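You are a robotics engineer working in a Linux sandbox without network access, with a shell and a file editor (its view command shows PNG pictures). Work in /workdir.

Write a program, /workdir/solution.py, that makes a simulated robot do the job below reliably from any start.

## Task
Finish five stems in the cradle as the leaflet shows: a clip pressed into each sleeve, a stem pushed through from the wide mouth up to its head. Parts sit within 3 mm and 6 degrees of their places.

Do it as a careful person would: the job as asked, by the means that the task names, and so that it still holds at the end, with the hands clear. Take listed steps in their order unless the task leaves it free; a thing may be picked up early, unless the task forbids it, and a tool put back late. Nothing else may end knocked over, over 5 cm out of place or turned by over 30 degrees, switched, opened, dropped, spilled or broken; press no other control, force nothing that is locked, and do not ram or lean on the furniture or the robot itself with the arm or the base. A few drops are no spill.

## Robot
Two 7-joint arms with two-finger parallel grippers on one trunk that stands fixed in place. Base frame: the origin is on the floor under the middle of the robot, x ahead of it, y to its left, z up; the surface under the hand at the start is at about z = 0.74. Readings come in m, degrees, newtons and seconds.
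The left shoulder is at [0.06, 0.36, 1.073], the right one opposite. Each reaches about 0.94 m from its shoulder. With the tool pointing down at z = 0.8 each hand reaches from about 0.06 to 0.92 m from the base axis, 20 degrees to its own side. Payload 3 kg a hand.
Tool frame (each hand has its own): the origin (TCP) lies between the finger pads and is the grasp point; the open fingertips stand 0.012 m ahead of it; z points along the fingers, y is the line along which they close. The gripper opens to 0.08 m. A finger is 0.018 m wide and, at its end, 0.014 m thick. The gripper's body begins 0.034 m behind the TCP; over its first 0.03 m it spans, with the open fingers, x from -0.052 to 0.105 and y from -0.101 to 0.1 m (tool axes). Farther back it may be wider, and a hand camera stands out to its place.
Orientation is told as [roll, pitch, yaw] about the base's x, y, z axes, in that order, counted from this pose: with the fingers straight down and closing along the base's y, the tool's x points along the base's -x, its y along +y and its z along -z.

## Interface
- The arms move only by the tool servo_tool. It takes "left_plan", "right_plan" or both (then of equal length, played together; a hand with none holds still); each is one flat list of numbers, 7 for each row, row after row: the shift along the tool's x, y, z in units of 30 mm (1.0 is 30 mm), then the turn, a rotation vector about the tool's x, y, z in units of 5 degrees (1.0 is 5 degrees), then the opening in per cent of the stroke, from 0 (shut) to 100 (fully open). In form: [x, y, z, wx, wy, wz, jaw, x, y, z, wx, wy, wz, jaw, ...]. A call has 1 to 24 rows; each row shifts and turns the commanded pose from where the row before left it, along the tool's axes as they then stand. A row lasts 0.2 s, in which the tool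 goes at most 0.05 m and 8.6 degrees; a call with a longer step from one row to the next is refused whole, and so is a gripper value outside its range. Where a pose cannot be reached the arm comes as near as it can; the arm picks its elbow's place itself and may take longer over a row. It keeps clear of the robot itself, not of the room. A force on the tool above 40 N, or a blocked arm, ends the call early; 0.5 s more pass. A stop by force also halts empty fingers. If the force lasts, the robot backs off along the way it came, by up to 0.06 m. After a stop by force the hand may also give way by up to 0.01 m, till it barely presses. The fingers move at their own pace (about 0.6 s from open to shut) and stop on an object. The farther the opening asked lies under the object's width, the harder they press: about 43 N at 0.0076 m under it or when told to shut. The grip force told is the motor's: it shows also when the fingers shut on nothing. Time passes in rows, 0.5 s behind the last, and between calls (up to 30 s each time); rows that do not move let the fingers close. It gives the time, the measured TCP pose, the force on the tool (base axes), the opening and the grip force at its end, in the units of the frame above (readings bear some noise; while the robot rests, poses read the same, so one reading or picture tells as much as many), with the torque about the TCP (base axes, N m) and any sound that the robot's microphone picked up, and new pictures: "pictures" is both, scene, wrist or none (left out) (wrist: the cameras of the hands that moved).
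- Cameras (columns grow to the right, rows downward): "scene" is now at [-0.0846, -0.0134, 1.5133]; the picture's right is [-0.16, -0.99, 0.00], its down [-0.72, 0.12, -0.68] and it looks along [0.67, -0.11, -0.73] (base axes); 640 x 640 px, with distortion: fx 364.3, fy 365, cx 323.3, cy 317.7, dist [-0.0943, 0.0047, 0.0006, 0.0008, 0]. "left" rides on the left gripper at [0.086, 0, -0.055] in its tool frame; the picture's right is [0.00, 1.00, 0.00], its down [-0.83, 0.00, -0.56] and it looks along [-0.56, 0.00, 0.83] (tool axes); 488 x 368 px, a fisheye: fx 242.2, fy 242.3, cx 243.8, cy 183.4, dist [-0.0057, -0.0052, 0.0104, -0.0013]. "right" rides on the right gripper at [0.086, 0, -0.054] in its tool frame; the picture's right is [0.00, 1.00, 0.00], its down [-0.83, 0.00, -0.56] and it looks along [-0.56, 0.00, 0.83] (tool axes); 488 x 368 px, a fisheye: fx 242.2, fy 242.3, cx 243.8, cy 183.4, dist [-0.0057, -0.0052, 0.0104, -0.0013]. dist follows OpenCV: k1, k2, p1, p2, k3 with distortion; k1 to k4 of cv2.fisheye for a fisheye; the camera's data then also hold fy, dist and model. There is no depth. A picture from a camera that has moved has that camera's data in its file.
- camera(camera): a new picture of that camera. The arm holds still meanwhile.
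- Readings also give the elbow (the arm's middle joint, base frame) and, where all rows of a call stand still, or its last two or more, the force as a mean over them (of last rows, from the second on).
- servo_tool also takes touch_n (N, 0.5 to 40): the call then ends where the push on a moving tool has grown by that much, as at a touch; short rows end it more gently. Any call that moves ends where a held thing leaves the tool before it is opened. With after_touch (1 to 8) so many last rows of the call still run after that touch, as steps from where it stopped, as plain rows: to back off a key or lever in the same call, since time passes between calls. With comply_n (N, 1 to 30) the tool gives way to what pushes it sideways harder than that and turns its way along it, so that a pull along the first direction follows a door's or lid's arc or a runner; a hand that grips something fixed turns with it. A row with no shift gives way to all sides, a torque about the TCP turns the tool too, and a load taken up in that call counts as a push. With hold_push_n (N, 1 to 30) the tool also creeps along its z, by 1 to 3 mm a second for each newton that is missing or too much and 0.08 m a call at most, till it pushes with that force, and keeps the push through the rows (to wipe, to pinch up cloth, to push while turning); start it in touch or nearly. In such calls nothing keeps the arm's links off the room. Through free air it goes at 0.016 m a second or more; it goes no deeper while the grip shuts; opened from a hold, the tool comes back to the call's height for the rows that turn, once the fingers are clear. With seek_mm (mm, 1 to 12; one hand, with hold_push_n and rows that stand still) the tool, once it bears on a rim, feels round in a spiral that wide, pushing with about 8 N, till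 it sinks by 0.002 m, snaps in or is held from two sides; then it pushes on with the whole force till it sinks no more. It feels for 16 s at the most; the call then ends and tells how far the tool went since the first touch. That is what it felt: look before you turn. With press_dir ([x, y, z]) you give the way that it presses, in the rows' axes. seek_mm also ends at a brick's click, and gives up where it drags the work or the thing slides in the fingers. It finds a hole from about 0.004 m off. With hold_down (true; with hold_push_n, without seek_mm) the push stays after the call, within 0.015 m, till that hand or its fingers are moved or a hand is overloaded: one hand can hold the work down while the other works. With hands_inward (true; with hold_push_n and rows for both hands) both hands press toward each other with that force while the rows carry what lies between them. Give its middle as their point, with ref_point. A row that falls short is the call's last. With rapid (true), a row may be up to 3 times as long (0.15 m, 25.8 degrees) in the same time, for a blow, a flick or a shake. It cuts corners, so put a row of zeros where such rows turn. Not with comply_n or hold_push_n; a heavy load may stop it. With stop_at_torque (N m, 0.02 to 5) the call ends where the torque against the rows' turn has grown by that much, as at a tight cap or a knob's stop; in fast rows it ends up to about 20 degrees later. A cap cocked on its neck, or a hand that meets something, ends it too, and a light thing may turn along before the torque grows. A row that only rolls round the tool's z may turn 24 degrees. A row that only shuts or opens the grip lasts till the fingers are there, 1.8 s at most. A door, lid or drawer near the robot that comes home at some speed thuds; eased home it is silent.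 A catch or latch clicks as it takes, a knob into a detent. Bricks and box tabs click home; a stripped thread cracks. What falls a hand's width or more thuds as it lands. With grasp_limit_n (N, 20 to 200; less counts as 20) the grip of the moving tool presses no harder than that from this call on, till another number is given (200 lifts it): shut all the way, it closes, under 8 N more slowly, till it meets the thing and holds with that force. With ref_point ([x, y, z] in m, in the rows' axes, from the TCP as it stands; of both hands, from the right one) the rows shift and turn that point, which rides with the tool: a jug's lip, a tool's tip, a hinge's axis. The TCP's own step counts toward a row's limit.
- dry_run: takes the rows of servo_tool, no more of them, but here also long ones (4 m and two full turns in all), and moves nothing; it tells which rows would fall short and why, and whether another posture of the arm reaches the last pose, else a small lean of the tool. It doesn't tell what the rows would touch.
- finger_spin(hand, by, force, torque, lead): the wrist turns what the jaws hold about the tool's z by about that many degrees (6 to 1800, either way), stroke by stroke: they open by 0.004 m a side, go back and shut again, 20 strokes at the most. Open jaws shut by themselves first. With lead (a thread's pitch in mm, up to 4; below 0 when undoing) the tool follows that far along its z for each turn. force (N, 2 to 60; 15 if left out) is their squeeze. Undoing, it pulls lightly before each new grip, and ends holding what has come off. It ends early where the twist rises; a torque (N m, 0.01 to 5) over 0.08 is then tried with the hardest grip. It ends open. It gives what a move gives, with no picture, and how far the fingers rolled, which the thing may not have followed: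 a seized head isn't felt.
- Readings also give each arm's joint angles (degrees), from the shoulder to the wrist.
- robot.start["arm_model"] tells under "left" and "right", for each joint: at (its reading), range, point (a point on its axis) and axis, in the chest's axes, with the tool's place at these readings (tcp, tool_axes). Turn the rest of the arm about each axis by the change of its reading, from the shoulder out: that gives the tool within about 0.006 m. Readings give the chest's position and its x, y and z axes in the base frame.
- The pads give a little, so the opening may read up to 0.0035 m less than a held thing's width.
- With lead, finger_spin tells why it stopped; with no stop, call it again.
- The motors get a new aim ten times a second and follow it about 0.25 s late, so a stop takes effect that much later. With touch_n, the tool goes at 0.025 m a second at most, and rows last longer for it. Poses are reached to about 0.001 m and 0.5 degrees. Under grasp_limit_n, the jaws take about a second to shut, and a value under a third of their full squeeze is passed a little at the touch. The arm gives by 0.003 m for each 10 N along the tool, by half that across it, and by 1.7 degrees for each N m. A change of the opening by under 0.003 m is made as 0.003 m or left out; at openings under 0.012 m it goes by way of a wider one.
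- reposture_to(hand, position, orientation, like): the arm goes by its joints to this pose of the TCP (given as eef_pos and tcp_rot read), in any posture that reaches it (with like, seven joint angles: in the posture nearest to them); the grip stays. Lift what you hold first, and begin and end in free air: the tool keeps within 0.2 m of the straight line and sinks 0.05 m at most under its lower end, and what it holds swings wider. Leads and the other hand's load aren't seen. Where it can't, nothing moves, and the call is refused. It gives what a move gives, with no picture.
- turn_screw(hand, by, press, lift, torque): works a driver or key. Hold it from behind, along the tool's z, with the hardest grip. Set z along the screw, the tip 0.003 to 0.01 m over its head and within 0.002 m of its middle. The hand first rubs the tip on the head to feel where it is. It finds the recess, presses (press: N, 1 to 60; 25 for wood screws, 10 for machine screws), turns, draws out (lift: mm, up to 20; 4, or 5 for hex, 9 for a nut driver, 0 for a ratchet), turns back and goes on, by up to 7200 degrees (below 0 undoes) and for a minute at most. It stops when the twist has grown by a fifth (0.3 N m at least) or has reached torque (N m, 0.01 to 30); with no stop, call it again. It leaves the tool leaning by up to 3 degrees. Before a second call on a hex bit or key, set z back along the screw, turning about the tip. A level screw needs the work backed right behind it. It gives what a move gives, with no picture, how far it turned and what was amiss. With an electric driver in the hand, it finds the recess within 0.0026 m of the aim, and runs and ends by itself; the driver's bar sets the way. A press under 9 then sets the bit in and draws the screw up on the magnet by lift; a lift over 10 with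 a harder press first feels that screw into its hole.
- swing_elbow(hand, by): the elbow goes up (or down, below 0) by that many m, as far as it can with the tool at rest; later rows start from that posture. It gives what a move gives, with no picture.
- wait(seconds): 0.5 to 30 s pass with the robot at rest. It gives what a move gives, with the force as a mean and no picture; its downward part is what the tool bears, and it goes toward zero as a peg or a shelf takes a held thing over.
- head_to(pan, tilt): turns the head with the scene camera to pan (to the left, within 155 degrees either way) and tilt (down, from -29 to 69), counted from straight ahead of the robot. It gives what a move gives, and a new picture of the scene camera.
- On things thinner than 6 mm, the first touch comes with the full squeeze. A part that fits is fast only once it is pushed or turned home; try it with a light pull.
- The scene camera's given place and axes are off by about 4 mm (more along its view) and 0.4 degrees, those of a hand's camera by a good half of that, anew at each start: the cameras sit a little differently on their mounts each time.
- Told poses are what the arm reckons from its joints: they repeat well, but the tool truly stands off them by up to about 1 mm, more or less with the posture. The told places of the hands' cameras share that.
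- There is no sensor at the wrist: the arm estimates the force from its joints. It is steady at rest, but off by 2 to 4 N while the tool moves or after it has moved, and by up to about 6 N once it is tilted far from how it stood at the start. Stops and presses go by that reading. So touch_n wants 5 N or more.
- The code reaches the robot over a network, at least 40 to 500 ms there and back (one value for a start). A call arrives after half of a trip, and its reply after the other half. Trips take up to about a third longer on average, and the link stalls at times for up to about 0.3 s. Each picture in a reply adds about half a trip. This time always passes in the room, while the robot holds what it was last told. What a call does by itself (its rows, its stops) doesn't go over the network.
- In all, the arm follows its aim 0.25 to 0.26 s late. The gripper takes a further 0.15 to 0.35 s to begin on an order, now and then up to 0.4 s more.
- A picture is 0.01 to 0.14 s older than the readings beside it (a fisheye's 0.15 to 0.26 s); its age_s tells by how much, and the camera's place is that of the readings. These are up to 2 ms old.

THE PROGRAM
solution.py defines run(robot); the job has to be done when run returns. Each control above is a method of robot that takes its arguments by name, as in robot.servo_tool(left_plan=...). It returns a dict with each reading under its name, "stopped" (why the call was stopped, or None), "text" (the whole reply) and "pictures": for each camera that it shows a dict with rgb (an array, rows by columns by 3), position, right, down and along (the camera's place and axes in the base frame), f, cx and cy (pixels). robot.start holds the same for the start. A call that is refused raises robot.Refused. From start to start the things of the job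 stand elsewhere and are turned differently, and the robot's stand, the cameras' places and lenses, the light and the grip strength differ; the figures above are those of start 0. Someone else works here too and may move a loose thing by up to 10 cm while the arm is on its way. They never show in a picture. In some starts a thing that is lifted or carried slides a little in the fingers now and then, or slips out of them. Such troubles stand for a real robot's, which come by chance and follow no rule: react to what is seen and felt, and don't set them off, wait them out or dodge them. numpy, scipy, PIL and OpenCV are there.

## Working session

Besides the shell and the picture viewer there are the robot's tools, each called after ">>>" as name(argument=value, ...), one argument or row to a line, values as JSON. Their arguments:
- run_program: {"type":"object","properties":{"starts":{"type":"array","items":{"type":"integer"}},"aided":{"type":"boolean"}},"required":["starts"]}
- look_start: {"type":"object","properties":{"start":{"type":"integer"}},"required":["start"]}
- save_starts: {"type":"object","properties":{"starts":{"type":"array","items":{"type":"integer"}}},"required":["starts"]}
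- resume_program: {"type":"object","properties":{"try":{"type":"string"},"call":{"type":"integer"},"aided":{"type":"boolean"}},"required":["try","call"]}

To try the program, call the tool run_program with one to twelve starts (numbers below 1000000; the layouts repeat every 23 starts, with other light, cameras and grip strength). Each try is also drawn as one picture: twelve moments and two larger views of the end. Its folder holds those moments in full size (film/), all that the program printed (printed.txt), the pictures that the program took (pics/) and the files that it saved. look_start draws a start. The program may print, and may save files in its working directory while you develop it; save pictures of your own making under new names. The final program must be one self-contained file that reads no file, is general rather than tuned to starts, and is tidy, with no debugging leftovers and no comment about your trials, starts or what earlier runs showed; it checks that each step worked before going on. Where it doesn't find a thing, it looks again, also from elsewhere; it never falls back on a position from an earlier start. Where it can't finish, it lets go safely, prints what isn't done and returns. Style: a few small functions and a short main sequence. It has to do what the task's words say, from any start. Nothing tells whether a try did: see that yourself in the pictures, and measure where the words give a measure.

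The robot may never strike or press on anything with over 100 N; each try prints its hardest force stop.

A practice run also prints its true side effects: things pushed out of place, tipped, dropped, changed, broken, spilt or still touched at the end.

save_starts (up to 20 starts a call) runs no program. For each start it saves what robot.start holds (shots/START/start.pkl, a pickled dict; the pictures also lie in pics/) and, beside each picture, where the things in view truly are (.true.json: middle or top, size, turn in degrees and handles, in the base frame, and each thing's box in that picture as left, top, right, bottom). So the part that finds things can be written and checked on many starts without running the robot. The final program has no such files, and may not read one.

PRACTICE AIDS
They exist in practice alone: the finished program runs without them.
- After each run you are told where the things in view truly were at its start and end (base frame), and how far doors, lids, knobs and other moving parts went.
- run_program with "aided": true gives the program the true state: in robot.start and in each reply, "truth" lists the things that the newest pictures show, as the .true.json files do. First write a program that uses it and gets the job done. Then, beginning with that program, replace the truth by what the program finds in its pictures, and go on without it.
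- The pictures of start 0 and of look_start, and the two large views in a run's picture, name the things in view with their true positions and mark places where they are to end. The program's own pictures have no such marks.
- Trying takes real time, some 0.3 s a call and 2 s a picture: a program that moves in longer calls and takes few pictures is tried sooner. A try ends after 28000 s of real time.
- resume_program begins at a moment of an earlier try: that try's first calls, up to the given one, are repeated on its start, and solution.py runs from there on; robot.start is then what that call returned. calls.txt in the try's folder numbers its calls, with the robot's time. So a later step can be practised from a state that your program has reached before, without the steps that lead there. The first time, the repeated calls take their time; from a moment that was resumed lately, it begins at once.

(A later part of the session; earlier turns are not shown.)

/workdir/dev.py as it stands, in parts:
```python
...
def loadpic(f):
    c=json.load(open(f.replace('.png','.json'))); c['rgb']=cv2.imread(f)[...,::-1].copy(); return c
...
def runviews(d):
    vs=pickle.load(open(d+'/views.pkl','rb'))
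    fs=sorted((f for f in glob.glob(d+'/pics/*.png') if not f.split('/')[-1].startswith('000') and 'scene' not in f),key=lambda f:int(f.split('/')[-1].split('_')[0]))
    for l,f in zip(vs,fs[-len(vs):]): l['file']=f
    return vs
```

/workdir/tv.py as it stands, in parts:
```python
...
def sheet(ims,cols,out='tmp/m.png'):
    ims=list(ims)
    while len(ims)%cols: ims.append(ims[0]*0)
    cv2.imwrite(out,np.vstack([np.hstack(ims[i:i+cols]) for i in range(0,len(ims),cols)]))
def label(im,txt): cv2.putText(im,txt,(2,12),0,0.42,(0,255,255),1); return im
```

```bash
cd /workdir && grep "##" runs/041_start10/notes.txt | cut -c1-330
```

```text
[34] ## inspect sleeve [867.  193.4 747.9] 121 s0.67 err [ 0.   0.4 -0.1] -0 left 10s
[34] ## plan 0.1 left [90. 25.  0.] o80 -> GOAL [814.9 -66.8 775.5] 90 0s
[39] ## take True gap 67.7 7s
[42] ## in_hand sleeve [814.3 -66.3 805.2] 90 s0.67 err [-0.7 -0.3 -0.8] -0 shift [ 0.  -0.6  0. ] 0s
[49] ## seat_sleeve sleeve [814.  -66.8 775.5] 91 s0.53 err [-1.   0.2 -0.5] 1 true [815. -67. 776.] 31s
[52] ## inspect sleeve [630.5 285.5 747.9] -14 s0.66 err [-0.5  0.5 -0.1] -0 left 6s
[52] ## plan 0.1 left [90. 25.  0.] o80 -> GOAL [769.9 -66.6 775.5] 90 0s
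[60] ## take True gap 67.8 11s
[64] ## in_hand sleeve [769.1 -66.2 805.2] 90 s0.67 err [-0.9 -0.2 -1.8] -0 shift [-0.  -0.2  0. ] 0s
[70] ## seat_sleeve sleeve [769.1 -66.2 775.5] 90 s0.54 err [-0.9  0.8 -0.5] -0 true [770. -67. 776.] 35s
[73] ## inspect sleeve [616.6 180.7 747.9] -17 s0.67 err [-0.4  0.7 -0.1] 0 left 4s
[73] ## plan 0.5 left [90. 25.  0.] o80 -> GOAL [724.9 -66.4 775.5] 90 0s
[80] ## take True gap 67.8 10s
[84] ## in_hand sleeve [723.6 -65.2 806. ] 90 s0.67 err [-0.4  0.8 -1. ] -0 shift [ 0.   0.3 -0. ] 0s
[91] ## seat_sleeve sleeve [724.4 -65.7 775.5] 90 s0.56 err [-0.6  0.3 -0.5] -0 true [725. -66. 776.] 35s
[94] ## inspect sleeve [691.7 188.5 747.9] -97 s0.63 err [-0.3  0.5 -0.1] -0 left 4s
[94] ## plan 0.1 left [90. 25.  0.] o80 -> GOAL [679.9 -66.2 775.5] 90 0s
[100] ## take True gap 67.8 9s
[104] ## in_hand sleeve [678.5 -65.5 805.8] 90 s0.72 err [-0.5  0.5 -1.2] -0 shift [0.  0.3 0. ] 0s
[111] ## seat_sleeve sleeve [679.2 -66.  775.5] 90 s0.55 err [-0.8  1.  -0.5] 0 true [680. -67. 776.] 31s
[114] ## inspect sleeve [774.2 286.6 747.9] 81 s0.60 err [-0.8  0.6 -0.1] 0 left 5s
[114] ## plan 0.2 left [90. 25.  0.] o80 -> sleeve [670.  153.4 747.9] 90 0s
[120] ## take True gap 67.7 9s
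[128] ## inspect sleeve [669.  153.9 747.9] 90 s0.64 err [-1.   0.9 -0.1] -0 left 4s
[128] ## plan 0.1 right [90. 25.  0.] o80 -> GOAL [859.9 -67.1 775.5] 90 0s
[132] ## inspect sleeve [670.2 153.  747.9] 90 s0.60 err [ 0.2  0.  -0.1] -0 right 8s
[132] ## plan 0.1 right [90. 25.  0.] o80 -> GOAL [859.9 -67.1 775.5] 90 0s
[139] ## take True gap 67.8 10s
[142] ## in_hand sleeve [857.7 -68.6 805.5] 90 s0.57 err [-0.3  0.4 -0.5] -0 shift [ 0.   1.3 -0. ] 0s
[150] ## seat_sleeve sleeve [860.5 -66.9 775.5] 90 s0.61 err [ 0.5  0.1 -0.5] -0 true [860. -67. 776.] 63s
[155] ## inspect clip [781.8 131.5 742.5] -97 s0.50 err [-1.2  0.5  0.5] -3 left 10s
[155] ## plan 0.1 left [-90.  20.   0.] o19 -> clip [670.  153.4 742.5] 60 1s
[162] ## take True gap 10.4 8s
[171] ## inspect clip [668.7 154.9 742.5] 63 s0.59 err [0.7 0.9 0.5] 3 left 6s
[171] ## plan 0.1 right [90. 20.  0.] o19 -> GOAL [860.5 -65.  785.5] 90 0s
[177] ## inspect clip [668.7 153.5 742.5] 58 s0.54 err [ 0.7 -0.5  0.5] -2 right 12s
[177] ## plan 0.1 right [90. 20.  0.] o19 -> GOAL [860.5 -65.  785.5] 90 0s
[184] ## take True gap 10.6 7s
[187] ## in_hand clip [857.3 -66.5 803.2] 90 s0.54 err [ 1.3  0.5 -0.8] -1 shift [ 0.  -0.2  0. ] 0s
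[196] ## press True [862.3 -65.7 800.3]
[198] ## press_clip snap [859.9 -67.1 775.5] 72s
[202] ## inspect clip [ 595.1 -140.9  742.5] -35 s0.63 err [ 0.1 -0.9  0.5] -2 right 7s
[202] ## plan 0.1 right [90. 20.  0.] o19 -> GOAL [814.  -64.9 785.5] 91 0s
[210] ## take True gap 10.6 10s
[213] ## in_hand clip [811.  -67.1 803. ] 91 s0.67 err [ 1.  -0.1 -1. ] -1 shift [ 0.  -0.8  0. ] 0s
[224] ## press True [816.7 -64.8 799.8]
[226] ## press_clip snap [814.9 -66.8 775.5] 39s
[230] ## inspect clip [597.3 136.9 742.5] -75 s0.61 err [ 0.3 -0.1  0.5] -1 right 7s
[230] ## plan 0.1 left [90. 20.  0.] o19 -> GOAL [769.1 -64.3 785.5] 90 0s
[235] ## inspect clip [596.7 138.1 742.5] -71 s0.59 err [-0.3  1.1  0.5] 3 left 9s
[235] ## plan 0.1 left [90. 20.  0.] o19 -> GOAL [769.1 -64.3 785.5] 90 0s
[242] ## take False gap 0.0 8s
[248] ## inspect clip [ 743.7 -140.4  742.5] 172 s0.60 err [-0.3  0.6  0.5] -0 right 10s
[248] ## plan 1.4 right [-90.   0.   0.] o19 -> clip [610.  193.4 742.5] 300 1s
[254] ## take True gap 10.6 8s
[265] ## inspect clip [610.8 193.9 742.5] -62 s0.59 err [ 0.8 -0.1  0.5] -2 right 6s
[265] ## plan 0.7 left [90. 35.  0.] o19 -> GOAL [769.1 -64.3 785.5] 90 0s
[270] ## inspect clip [609.9 194.8 742.5] -58 s0.64 err [-0.1  0.8  0.5] 2 left 11s
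[270] ## plan 0.1 left [90. 20.  0.] o19 -> GOAL [769.1 -64.3 785.5] 90 0s
[276] ## take True gap 10.6 7s
[280] ## in_hand clip [763.5 -64.1 801.6] 90 s0.65 err [-0.5 -0.1 -0.4] 1 shift [ 0.  -0.1  0. ] 0s
[290] ## press True [770.6 -64.  799.9]
[292] ## press_clip snap [769.9 -66.6 775.5] 100s
[296] ## inspect clip [882.5  72.  750.5] -94 s0.37 err [ 1.5 -3.   0.5] 89 left 5s
[296] ## plan 7.8 left [-105.   30.   -8.] o0 -> clip [869.6 120.2 742.5] -94 0s
[304] ## drag  8s
[311] ## inspect GONE clip [869.6 120.2 742.5] 0.37 9s
[315] ## inspect clip [846.4 197.8 742.5] -5 s0.50 err [-0.6 -0.2  0.5] -2 left 5s
[315] ## plan 0.1 left [-180.   20.    0.] o19 -> clip [670.  153.4 742.5] 60 0s
[322] ## take True gap 6.5 7s
[332] ## inspect clip [669.8 153.7 742.5] 57 s0.56 err [-0.2 -0.3  0.5] -2 left 5s
[332] ## plan 0.1 right [90. 20.  0.] o19 -> GOAL [724.4 -63.8 785.5] 90 0s
[337] ## inspect clip [670.4 153.5 742.5] 61 s0.54 err [ 0.4 -0.5  0.5] 2 right 9s
[337] ## plan 0.1 right [90. 20.  0.] o19 -> GOAL [724.4 -63.8 785.5] 90 0s
[343] ## take True gap 10.6 7s
[346] ## in_hand clip [721.7 -64.2 802.5] 90 s0.76 err [ 0.7 -0.2 -0.5] 3 shift [-0.  -0.7 -0. ] 0s
[353] ## press True [726.7 -64.3 800.2]
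[355] ## press_clip snap [724.9 -66.4 775.5] 78s
[363] ## inspect clip [580.3 128.  742.5] -82 s0.60 err [ 0.3 -1.   0.5] 2 right 11s
[363] ## plan 0.1 left [90. 20.  0.] o19 -> GOAL [679.2 -64.1 785.5] 90 0s
[368] ## inspect clip [579.  128.1 742.5] -87 s0.59 err [-1.  -0.9  0.5] -3 left 13s
[368] ## plan 0.1 left [90. 20.  0.] o19 -> GOAL [679.2 -64.1 785.5] 90 0s
[373] ## take True gap 10.6 8s
[377] ## in_hand clip [675.1 -63.4 801.8] 90 s0.80 err [ 0.1  0.6 -1.2] -2 shift [ 0.  -0.1  0. ] 0s
[385] ## press True [680.9 -63.9 799.3]
[387] ## press_clip snap [679.9 -66.2 775.5] 50s
[390] ## check_sleeves [[0.1, -0.6], [0.1, 0.9], [0.5, 0.9], [0.8, 0.5], [0.3, 0.8]] 4s
[399] ## choose_stem n5 mid [ 791.1 -399.   755. ] -1.2 s0.68 rolled 0 true [ 785 -255  755] y5 t0 | [ 787 -291  755] y3 t0 | [ 788 -327  755] y2 t0 | [ 789 -363  755] y1 t0 | [ 791 -398  755] y-1 t0 17s
[409] ## take True gap 5.0 11s
[418] ## set_aside True 24s
[425] ## choose_stem n5 mid [ 789.8 -362.2  755. ] 0.9 s0.66 rolled 0 true [ 785 -255  755] y5 t0 | [ 787 -291  755] y3 t0 | [ 788 -327  755] y2 t0 | [ 789 -363  755] y1 t0 | [ 759 -607  744] y-1 t0 8s
[434] ## take True gap 10.8 9s
[443] ## set_aside True 22s
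[450] ## choose_stem n5 mid [ 788.8 -326.5  755. ] 1.8 s0.67 rolled 0 true [ 785 -255  755] y5 t0 | [ 787 -291  755] y3 t0 | [ 788 -327  755] y2 t0 | [ 759 -570  744] y-1 t0 | [ 759 -607  744] y-1 t0 8s
[458] ## take True gap 10.7 9s
[468] ## set_aside True 24s
[475] ## choose_stem n5 mid [ 787.5 -290.6  755. ] 3.0 s0.67 rolled 0 true [ 785 -255  755] y5 t0 | [ 787 -291  755] y3 t0 | [ 759 -536  744] y0 t0 | [ 759 -570  744] y-1 t0 | [ 759 -607  744] y-1 t0 8s
[483] ## take True gap 5.0 9s
[492] ## set_aside True 21s
[499] ## choose_stem n5 mid [ 796.4 -254.   755. ] 4.9 s0.65 rolled 1 true [ 785 -255  755] y5 t0 | [ 759 -502  744] y-1 t0 | [ 759 -536  744] y0 t0 | [ 759 -570  744] y-1 t0 | [ 759 -607  744] y-1 t0 8s
[509] ## drag  15s
[509] ## roll_stem 1 15s
[515] ## choose_stem n5 mid [ 785.1 -247.8  755. ] 4.7 s0.62 rolled 3 true [ 784 -248  755] y5 t135 | [ 759 -502  744] y-1 t0 | [ 759 -536  744] y0 t0 | [ 759 -570  744] y-1 t0 | [ 759 -607  744] y-1 t0 7s
[524] ## drag  9s
[524] ## roll_stem 3 9s
[530] ## choose_stem n5 mid [ 787.4 -244.6  755. ] 4.5 s0.64 rolled 0 true [ 784 -245  755] y5 t180 | [ 759 -502  744] y-1 t0 | [ 759 -536  744] y0 t0 | [ 759 -570  744] y-1 t0 | [ 759 -607  744] y-1 t0 7s
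[538] ## take True gap 10.9 10s
[538] ## fetch_stem 3.0 [ 90. -20.  -8.] short -0 191s
[545] ## swing_stem True 14s
[552] ## sight_tip [ 862.3 -143.4  779.2] [ 881.2 -135.1  781.8] felt [ 863.  -140.5  779.3] head [ 860.8 -343.5  776.2] true none | [ 861. -245.  777.] y90.0 t172 z[0.77, 0.783] | [860. -67. 776.] y90.0 t0 z[0.767, 0.784] bend -66 14s
[559] ## steady [859.8 -54.2 800.1] [-195.   50.    0.] 9s
[588] ## feed False [-36.3  -0.8  -1.6] 48s
[588] ## enter False 63s
[597] ## sight_tip [ 862.7 -144.1  781.3] [ 882.9 -144.7  784.2] felt [ 862.1 -139.4  774.9] head [ 860.2 -342.4  775.3] true none | [ 861. -244.  778.] y90.0 t172 z[0.77, 0.786] | [860. -66. 776.] y91.0 t0 z[0.767, 0.784] bend -92 11s
[607] ## steady [860.1 -54.3 800.2] [-195.   50.    0.] 12s
[638] ## feed False [ 1.1 -0.4 -0.3] 42s
[638] ## enter False 62s
[647] ## sight_tip [ 857.4 -144.4  791.9] [ 876.3 -144.7  794.5] felt [ 858.9 -139.9  769.2] head [ 859.9 -342.8  775.7] true none | [ 859. -246.  783.] y91.0 t171 z[0.77, 0.797] | [860. -67. 776.] y91.0 t0 z[0.767, 0.784] bend -91 10s
[657] ## steady [860.3 -54.8 799.9] [-195.   50.    0.] 11s
[688] ## feed False [ 0.7  0.1 -1.4] 46s
[688] ## enter False 63s
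[690] ## MISHAP in thread
[697] ## swing_stem True 13s
[699] ## put_back  22s
[699] ## MISHAP in insert_stem
[705] ## check_sleeves [[0.1, -0.6], [0.1, 0.9], [0.5, 0.9], [0.8, 0.5], [0.3, 0.8]] 5s
[705] ## recover  9s
[712] ## choose_stem n5 mid [ 783.8 -245.4  755. ] 4.5 s0.64 rolled 0 true [ 784 -246  755] y5 t180 | [ 759 -502  744] y-1 t0 | [ 759 -536  744] y0 t0 | [ 759 -570  744] y-1 t0 | [ 759 -607  744] y-1 t0 9s
[718] ## take True gap 10.9 9s
[718] ## fetch_stem 2.3 [ 90. -20.  -8.] short -0 19s
[724] ## swing_stem True 16s
[731] ## sight_tip [ 862.1 -142.1  777.4] [ 883.2 -141.8  780.3] felt [ 859.2 -140.9  777.1] head [ 860.6 -343.8  775.7] true none | [ 861. -243.  777.] y90.0 t172 z[0.771, 0.783] | [860. -67. 776.] y91.0 t0 z[0.767, 0.784] bend -89 17s
[742] ## steady [859.7 -55.  800.4] [-195.   50.    0.] 14s
[771] ## feed False [-38.4  -0.2  -1.6] 45s
[771] ## enter False 64s
[780] ## sight_tip [ 856.2 -143.   779.6] [ 877.1 -143.1  782.5] felt [ 857.6 -141.3  772.9] head [ 859.7 -344.2  774. ] true none | [ 858. -243.  777.] y91.0 t171 z[0.769, 0.784] | [860. -66. 776.] y90.0 t0 z[0.767, 0.784] bend -90 9s
[791] ## steady [860.4 -54.2 800.3] [-195.   50.    0.] 12s
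[806] ## feed False [-38.1   0.2  -3.1] 14s
[806] ## enter False 31s
[815] ## sight_tip [ 857.5 -143.3  773.9] [ 879.2 -143.4  777. ] felt [ 861.1 -141.4  767.3] head [ 859.8 -344.3  774.7] true none | [ 859. -244.  775.] y91.0 t172 z[0.769, 0.78] | [860. -66. 776.] y90.0 t0 z[0.767, 0.784] bend -90 12s
[825] ## steady [860.5 -54.7 799.9] [-195.   50.    0.] 15s
[837] ## feed False [-38.2  -3.4  -2. ] 8s
[837] ## enter False 32s
[839] ## MISHAP in thread
[845] ## swing_stem True 13s
[847] ## put_back  23s
[847] ## MISHAP in insert_stem
[853] ## check_sleeves [[0.1, -0.6], [0.1, 0.9], [0.5, 0.9], [0.8, 0.5], [0.3, 0.8]] 6s
[853] ## recover  10s
[860] ## choose_stem n5 mid [ 782.4 -243.7  755. ] 6.3 s0.60 rolled 1 true [ 782 -244  755] y7 t144 | [ 759 -502  744] y-1 t0 | [ 759 -536  744] y0 t0 | [ 759 -570  744] y-1 t0 | [ 759 -607  744] y-1 t0 11s
[869] ## drag  15s
[869] ## roll_stem 1 15s
[875] ## choose_stem n5 mid [ 782.6 -236.6  755. ] 5.9 s0.56 rolled 1 true [ 782 -236  755] y6 t90 | [ 759 -502  744] y-1 t0 | [ 759 -536  744] y0 t0 | [ 759 -570  744] y-1 t0 | [ 759 -607  744] y-1 t0 8s
[883] ## drag  11s
[883] ## roll_stem 1 11s
[889] ## choose_stem n5 NONE true [ 781 -221  752] y19 t6 | [ 759 -502  744] y-1 t0 | [ 759 -536  744] y0 t0 | [ 759 -570  744] y-1 t0 | [ 759 -607  744] y-1 t0 8s
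[895] ## choose_stem n5 NONE true [ 781 -221  752] y19 t6 | [ 759 -502  744] y-1 t0 | [ 759 -536  744] y0 t0 | [ 759 -570  744] y-1 t0 | [ 759 -607  744] y-1 t0 7s
[901] ## choose_stem n5 NONE true [ 781 -221  752] y19 t6 | [ 759 -502  744] y-1 t0 | [ 759 -536  744] y0 t0 | [ 759 -570  744] y-1 t0 | [ 759 -607  744] y-1 t0 7s
[907] ## choose_stem n5 NONE true [ 781 -221  752] y19 t6 | [ 759 -502  744] y-1 t0 | [ 759 -536  744] y0 t0 | [ 759 -570  744] y-1 t0 | [ 759 -607  744] y-1 t0 8s
[913] ## choose_stem n5 NONE true [ 781 -221  752] y19 t6 | [ 759 -502  744] y-1 t0 | [ 759 -536  744] y0 t0 | [ 759 -570  744] y-1 t0 | [ 759 -607  744] y-1 t0 7s
[919] ## choose_stem n5 NONE true [ 781 -221  752] y19 t6 | [ 759 -502  744] y-1 t0 | [ 759 -536  744] y0 t0 | [ 759 -570  744] y-1 t0 | [ 759 -607  744] y-1 t0 7s
[925] ## choose_stem n5 NONE true [ 781 -221  752] y19 t6 | [ 759 -502  744] y-1 t0 | [ 759 -536  744] y0 t0 | [ 759 -570  744] y-1 t0 | [ 759 -607  744] y-1 t0 6s
[931] ## choose_stem n5 NONE true [ 781 -221  752] y19 t6 | [ 759 -502  744] y-1 t0 | [ 759 -536  744] y0 t0 | [ 759 -570  744] y-1 t0 | [ 759 -607  744] y-1 t0 8s
[937] ## choose_stem n5 NONE true [ 781 -221  752] y19 t6 | [ 759 -502  744] y-1 t0 | [ 759 -536  744] y0 t0 | [ 759 -570  744] y-1 t0 | [ 759 -607  744] y-1 t0 7s
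[943] ## choose_stem n5 NONE true [ 781 -221  752] y19 t6 | [ 759 -502  744] y-1 t0 | [ 759 -536  744] y0 t0 | [ 759 -570  744] y-1 t0 | [ 759 -607  744] y-1 t0 6s
[949] ## choose_stem n5 NONE true [ 781 -221  752] y19 t6 | [ 759 -502  744] y-1 t0 | [ 759 -536  744] y0 t0 | [ 759 -570  744] y-1 t0 | [ 759 -607  744] y-1 t0 6s
[955] ## choose_stem n5 NONE true [ 781 -221  752] y19 t6 | [ 759 -502  744] y-1 t0 | [ 759 -536  744] y0 t0 | [ 759 -570  744] y-1 t0 | [ 759 -607  744] y-1 t0 7s
[961] ## choose_stem n5 NONE true [ 781 -221  752] y19 t6 | [ 759 -502  744] y-1 t0 | [ 759 -536  744] y0 t0 | [ 759 -570  744] y-1 t0 | [ 759 -607  744] y-1 t0 7s
[967] ## choose_stem n5 NONE true [ 781 -221  752] y19 t6 | [ 759 -502  744] y-1 t0 | [ 759 -536  744] y0 t0 | [ 759 -570  744] y-1 t0 | [ 759 -607  744] y-1 t0 7s
[973] ## choose_stem n5 NONE true [ 781 -221  752] y19 t6 | [ 759 -502  744] y-1 t0 | [ 759 -536  744] y0 t0 | [ 759 -570  744] y-1 t0 | [ 759 -607  744] y-1 t0 7s
[979] ## choose_stem n5 NONE true [ 781 -221  752] y19 t6 | [ 759 -502  744] y-1 t0 | [ 759 -536  744] y0 t0 | [ 759 -570  744] y-1 t0 | [ 759 -607  744] y-1 t0 8s
[985] ## choose_stem n5 NONE true [ 781 -221  752] y19 t6 | [ 759 -502  744] y-1 t0 | [ 759 -536  744] y0 t0 | [ 759 -570  744] y-1 t0 | [ 759 -607  744] y-1 t0 7s
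[991] ## choose_stem n5 NONE true [ 781 -221  752] y19 t6 | [ 759 -502  744] y-1 t0 | [ 759 -536  744] y0 t0 | [ 759 -570  744] y-1 t0 | [ 759 -607  744] y-1 t0 8s
[996] ## END bare sleeve [860 -66 776] y90 t0 | [815 -67 776] y90 t0 | [770 -67 776] y90 t0 | [725 -66 776] y90 t0 | [680 -66 776] y90 t0
[996] ## END roller clip [860 -64 784] y91 t0 | [815 -65 784] y91 t0 | [770 -65 784] y89 t0 | [725 -64 784] y88 t0 | [680 -64 784] y92 t0
[996] ## END bare stem [ 781 -221  752] y19 t6 | [ 759 -502  744] y-1 t0 | [ 759 -536  744] y0 t0 | [ 759 -570  744] y-1 t0 | [ 759 -607  744] y-1 t0
[996] ## real 1576
```

```bash
cd /workdir && ls runs/041_start7 runs/041_start7/film | head -40; ls runs; cat dev.py | head -40; grep -rl "white tip turns" runs | head
```

```text
runs/041_start7:
calls.txt
cp_102.txt
cp_129.txt
cp_151.txt
cp_176.txt
cp_236.txt
cp_30.txt
cp_55.txt
film
film.png
notes.txt
pics
printed.txt
solution.py
views.pkl

runs/041_start7/film:
00_0s.png
01_17s.png
02_43s.png
03_72s.png
04_100s.png
05_120s.png
06_153s.png
07_180s.png
08_227s.png
09_267s.png
10_331s.png
11_389s.png
002_start1
004_start0
005_start0
006_start0
007_start0
008_start0
009_start0
010_start0
011_start0
012_start0
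013_start0
014_start0
015_start0
016_start0
017_start1
017_start2
017_start3
017_start4
018_start0
018_start1
018_start10
018_start11
018_start2
018_start3
018_start4
018_start5
018_start6
018_start7
018_start8
018_start9
019_start12
019_start13
019_start14
019_start15
019_start16
019_start17
019_start18
019_start19
019_start20
019_start21
019_start22
020_start0
020_start14
021_start3
022_start3
023_start3
024_start3
025_start3
026_start3
027_start3
028_start3
029_start3
030_start0
030_start14
030_start2
030_start6
031_start14
032_start14
033_start14
034_start14
035_start14
036_start14
037_start14
038_start14
039_start14
040_start14
041_start10
041_start2
041_start4
041_start7
import pickle,glob,json,numpy as np,cv2,os
def rundir(s): return f'runs/018_start{s}' if s<12 else f'runs/019_start{s}'
def loadpic(f):
    c=json.load(open(f.replace('.png','.json'))); c['rgb']=cv2.imread(f)[...,::-1].copy(); return c
def survey(s):
    log=pickle.load(open(rundir(s)+'/log.pkl','rb'))
    fs=sorted(f for f in glob.glob(rundir(s)+'/pics/*.png') if not f.split('/')[-1].startswith('000'))
    for l,f in zip(log,fs): l['file']=f; l['pic']=loadpic(f)
    return log
def things(s):
    out={}
    for l in pickle.load(open(rundir(s)+'/log.pkl','rb')):
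        for t in l['truth']:
            if 'centre' in t and 'yaw' in t: out[(t['name'],)+tuple(np.round(t['centre'],2) if t['name']!='roller clip' else t['centre'])]=t
    return list(out.values())
OFF=[0,50,150,100,0,100,100,50,0,100,0,100,0,100,50,150,100,100,100,100,150,100,150]
def runviews(d):
    vs=pickle.load(open(d+'/views.pkl','rb'))
    fs=sorted((f for f in glob.glob(d+'/pics/*.png') if not f.split('/')[-1].startswith('000') and 'scene' not in f),key=lambda f:int(f.split('/')[-1].split('_')[0]))
    for l,f in zip(vs,fs[-len(vs):]): l['file']=f
    return vs
```

```bash
cd /workdir && cat > t32.py <<'EOF'
from tv import *
import sys
ims=[]
for run,calls in (('041_start7',(42,49,165)),('041_start2',(42,106,117)),('041_start4',(160,168,53))):
    vs={l['call']:l for l in runviews('runs/'+run)}
    for c in calls:
        im=loadpic(vs[c]['file'])['rgb'][...,::-1].copy()
        ims.append(label(im,f'{run} {c}'))
sheet(ims,3)
EOF
python t32.py
```

```text
(no output)
```

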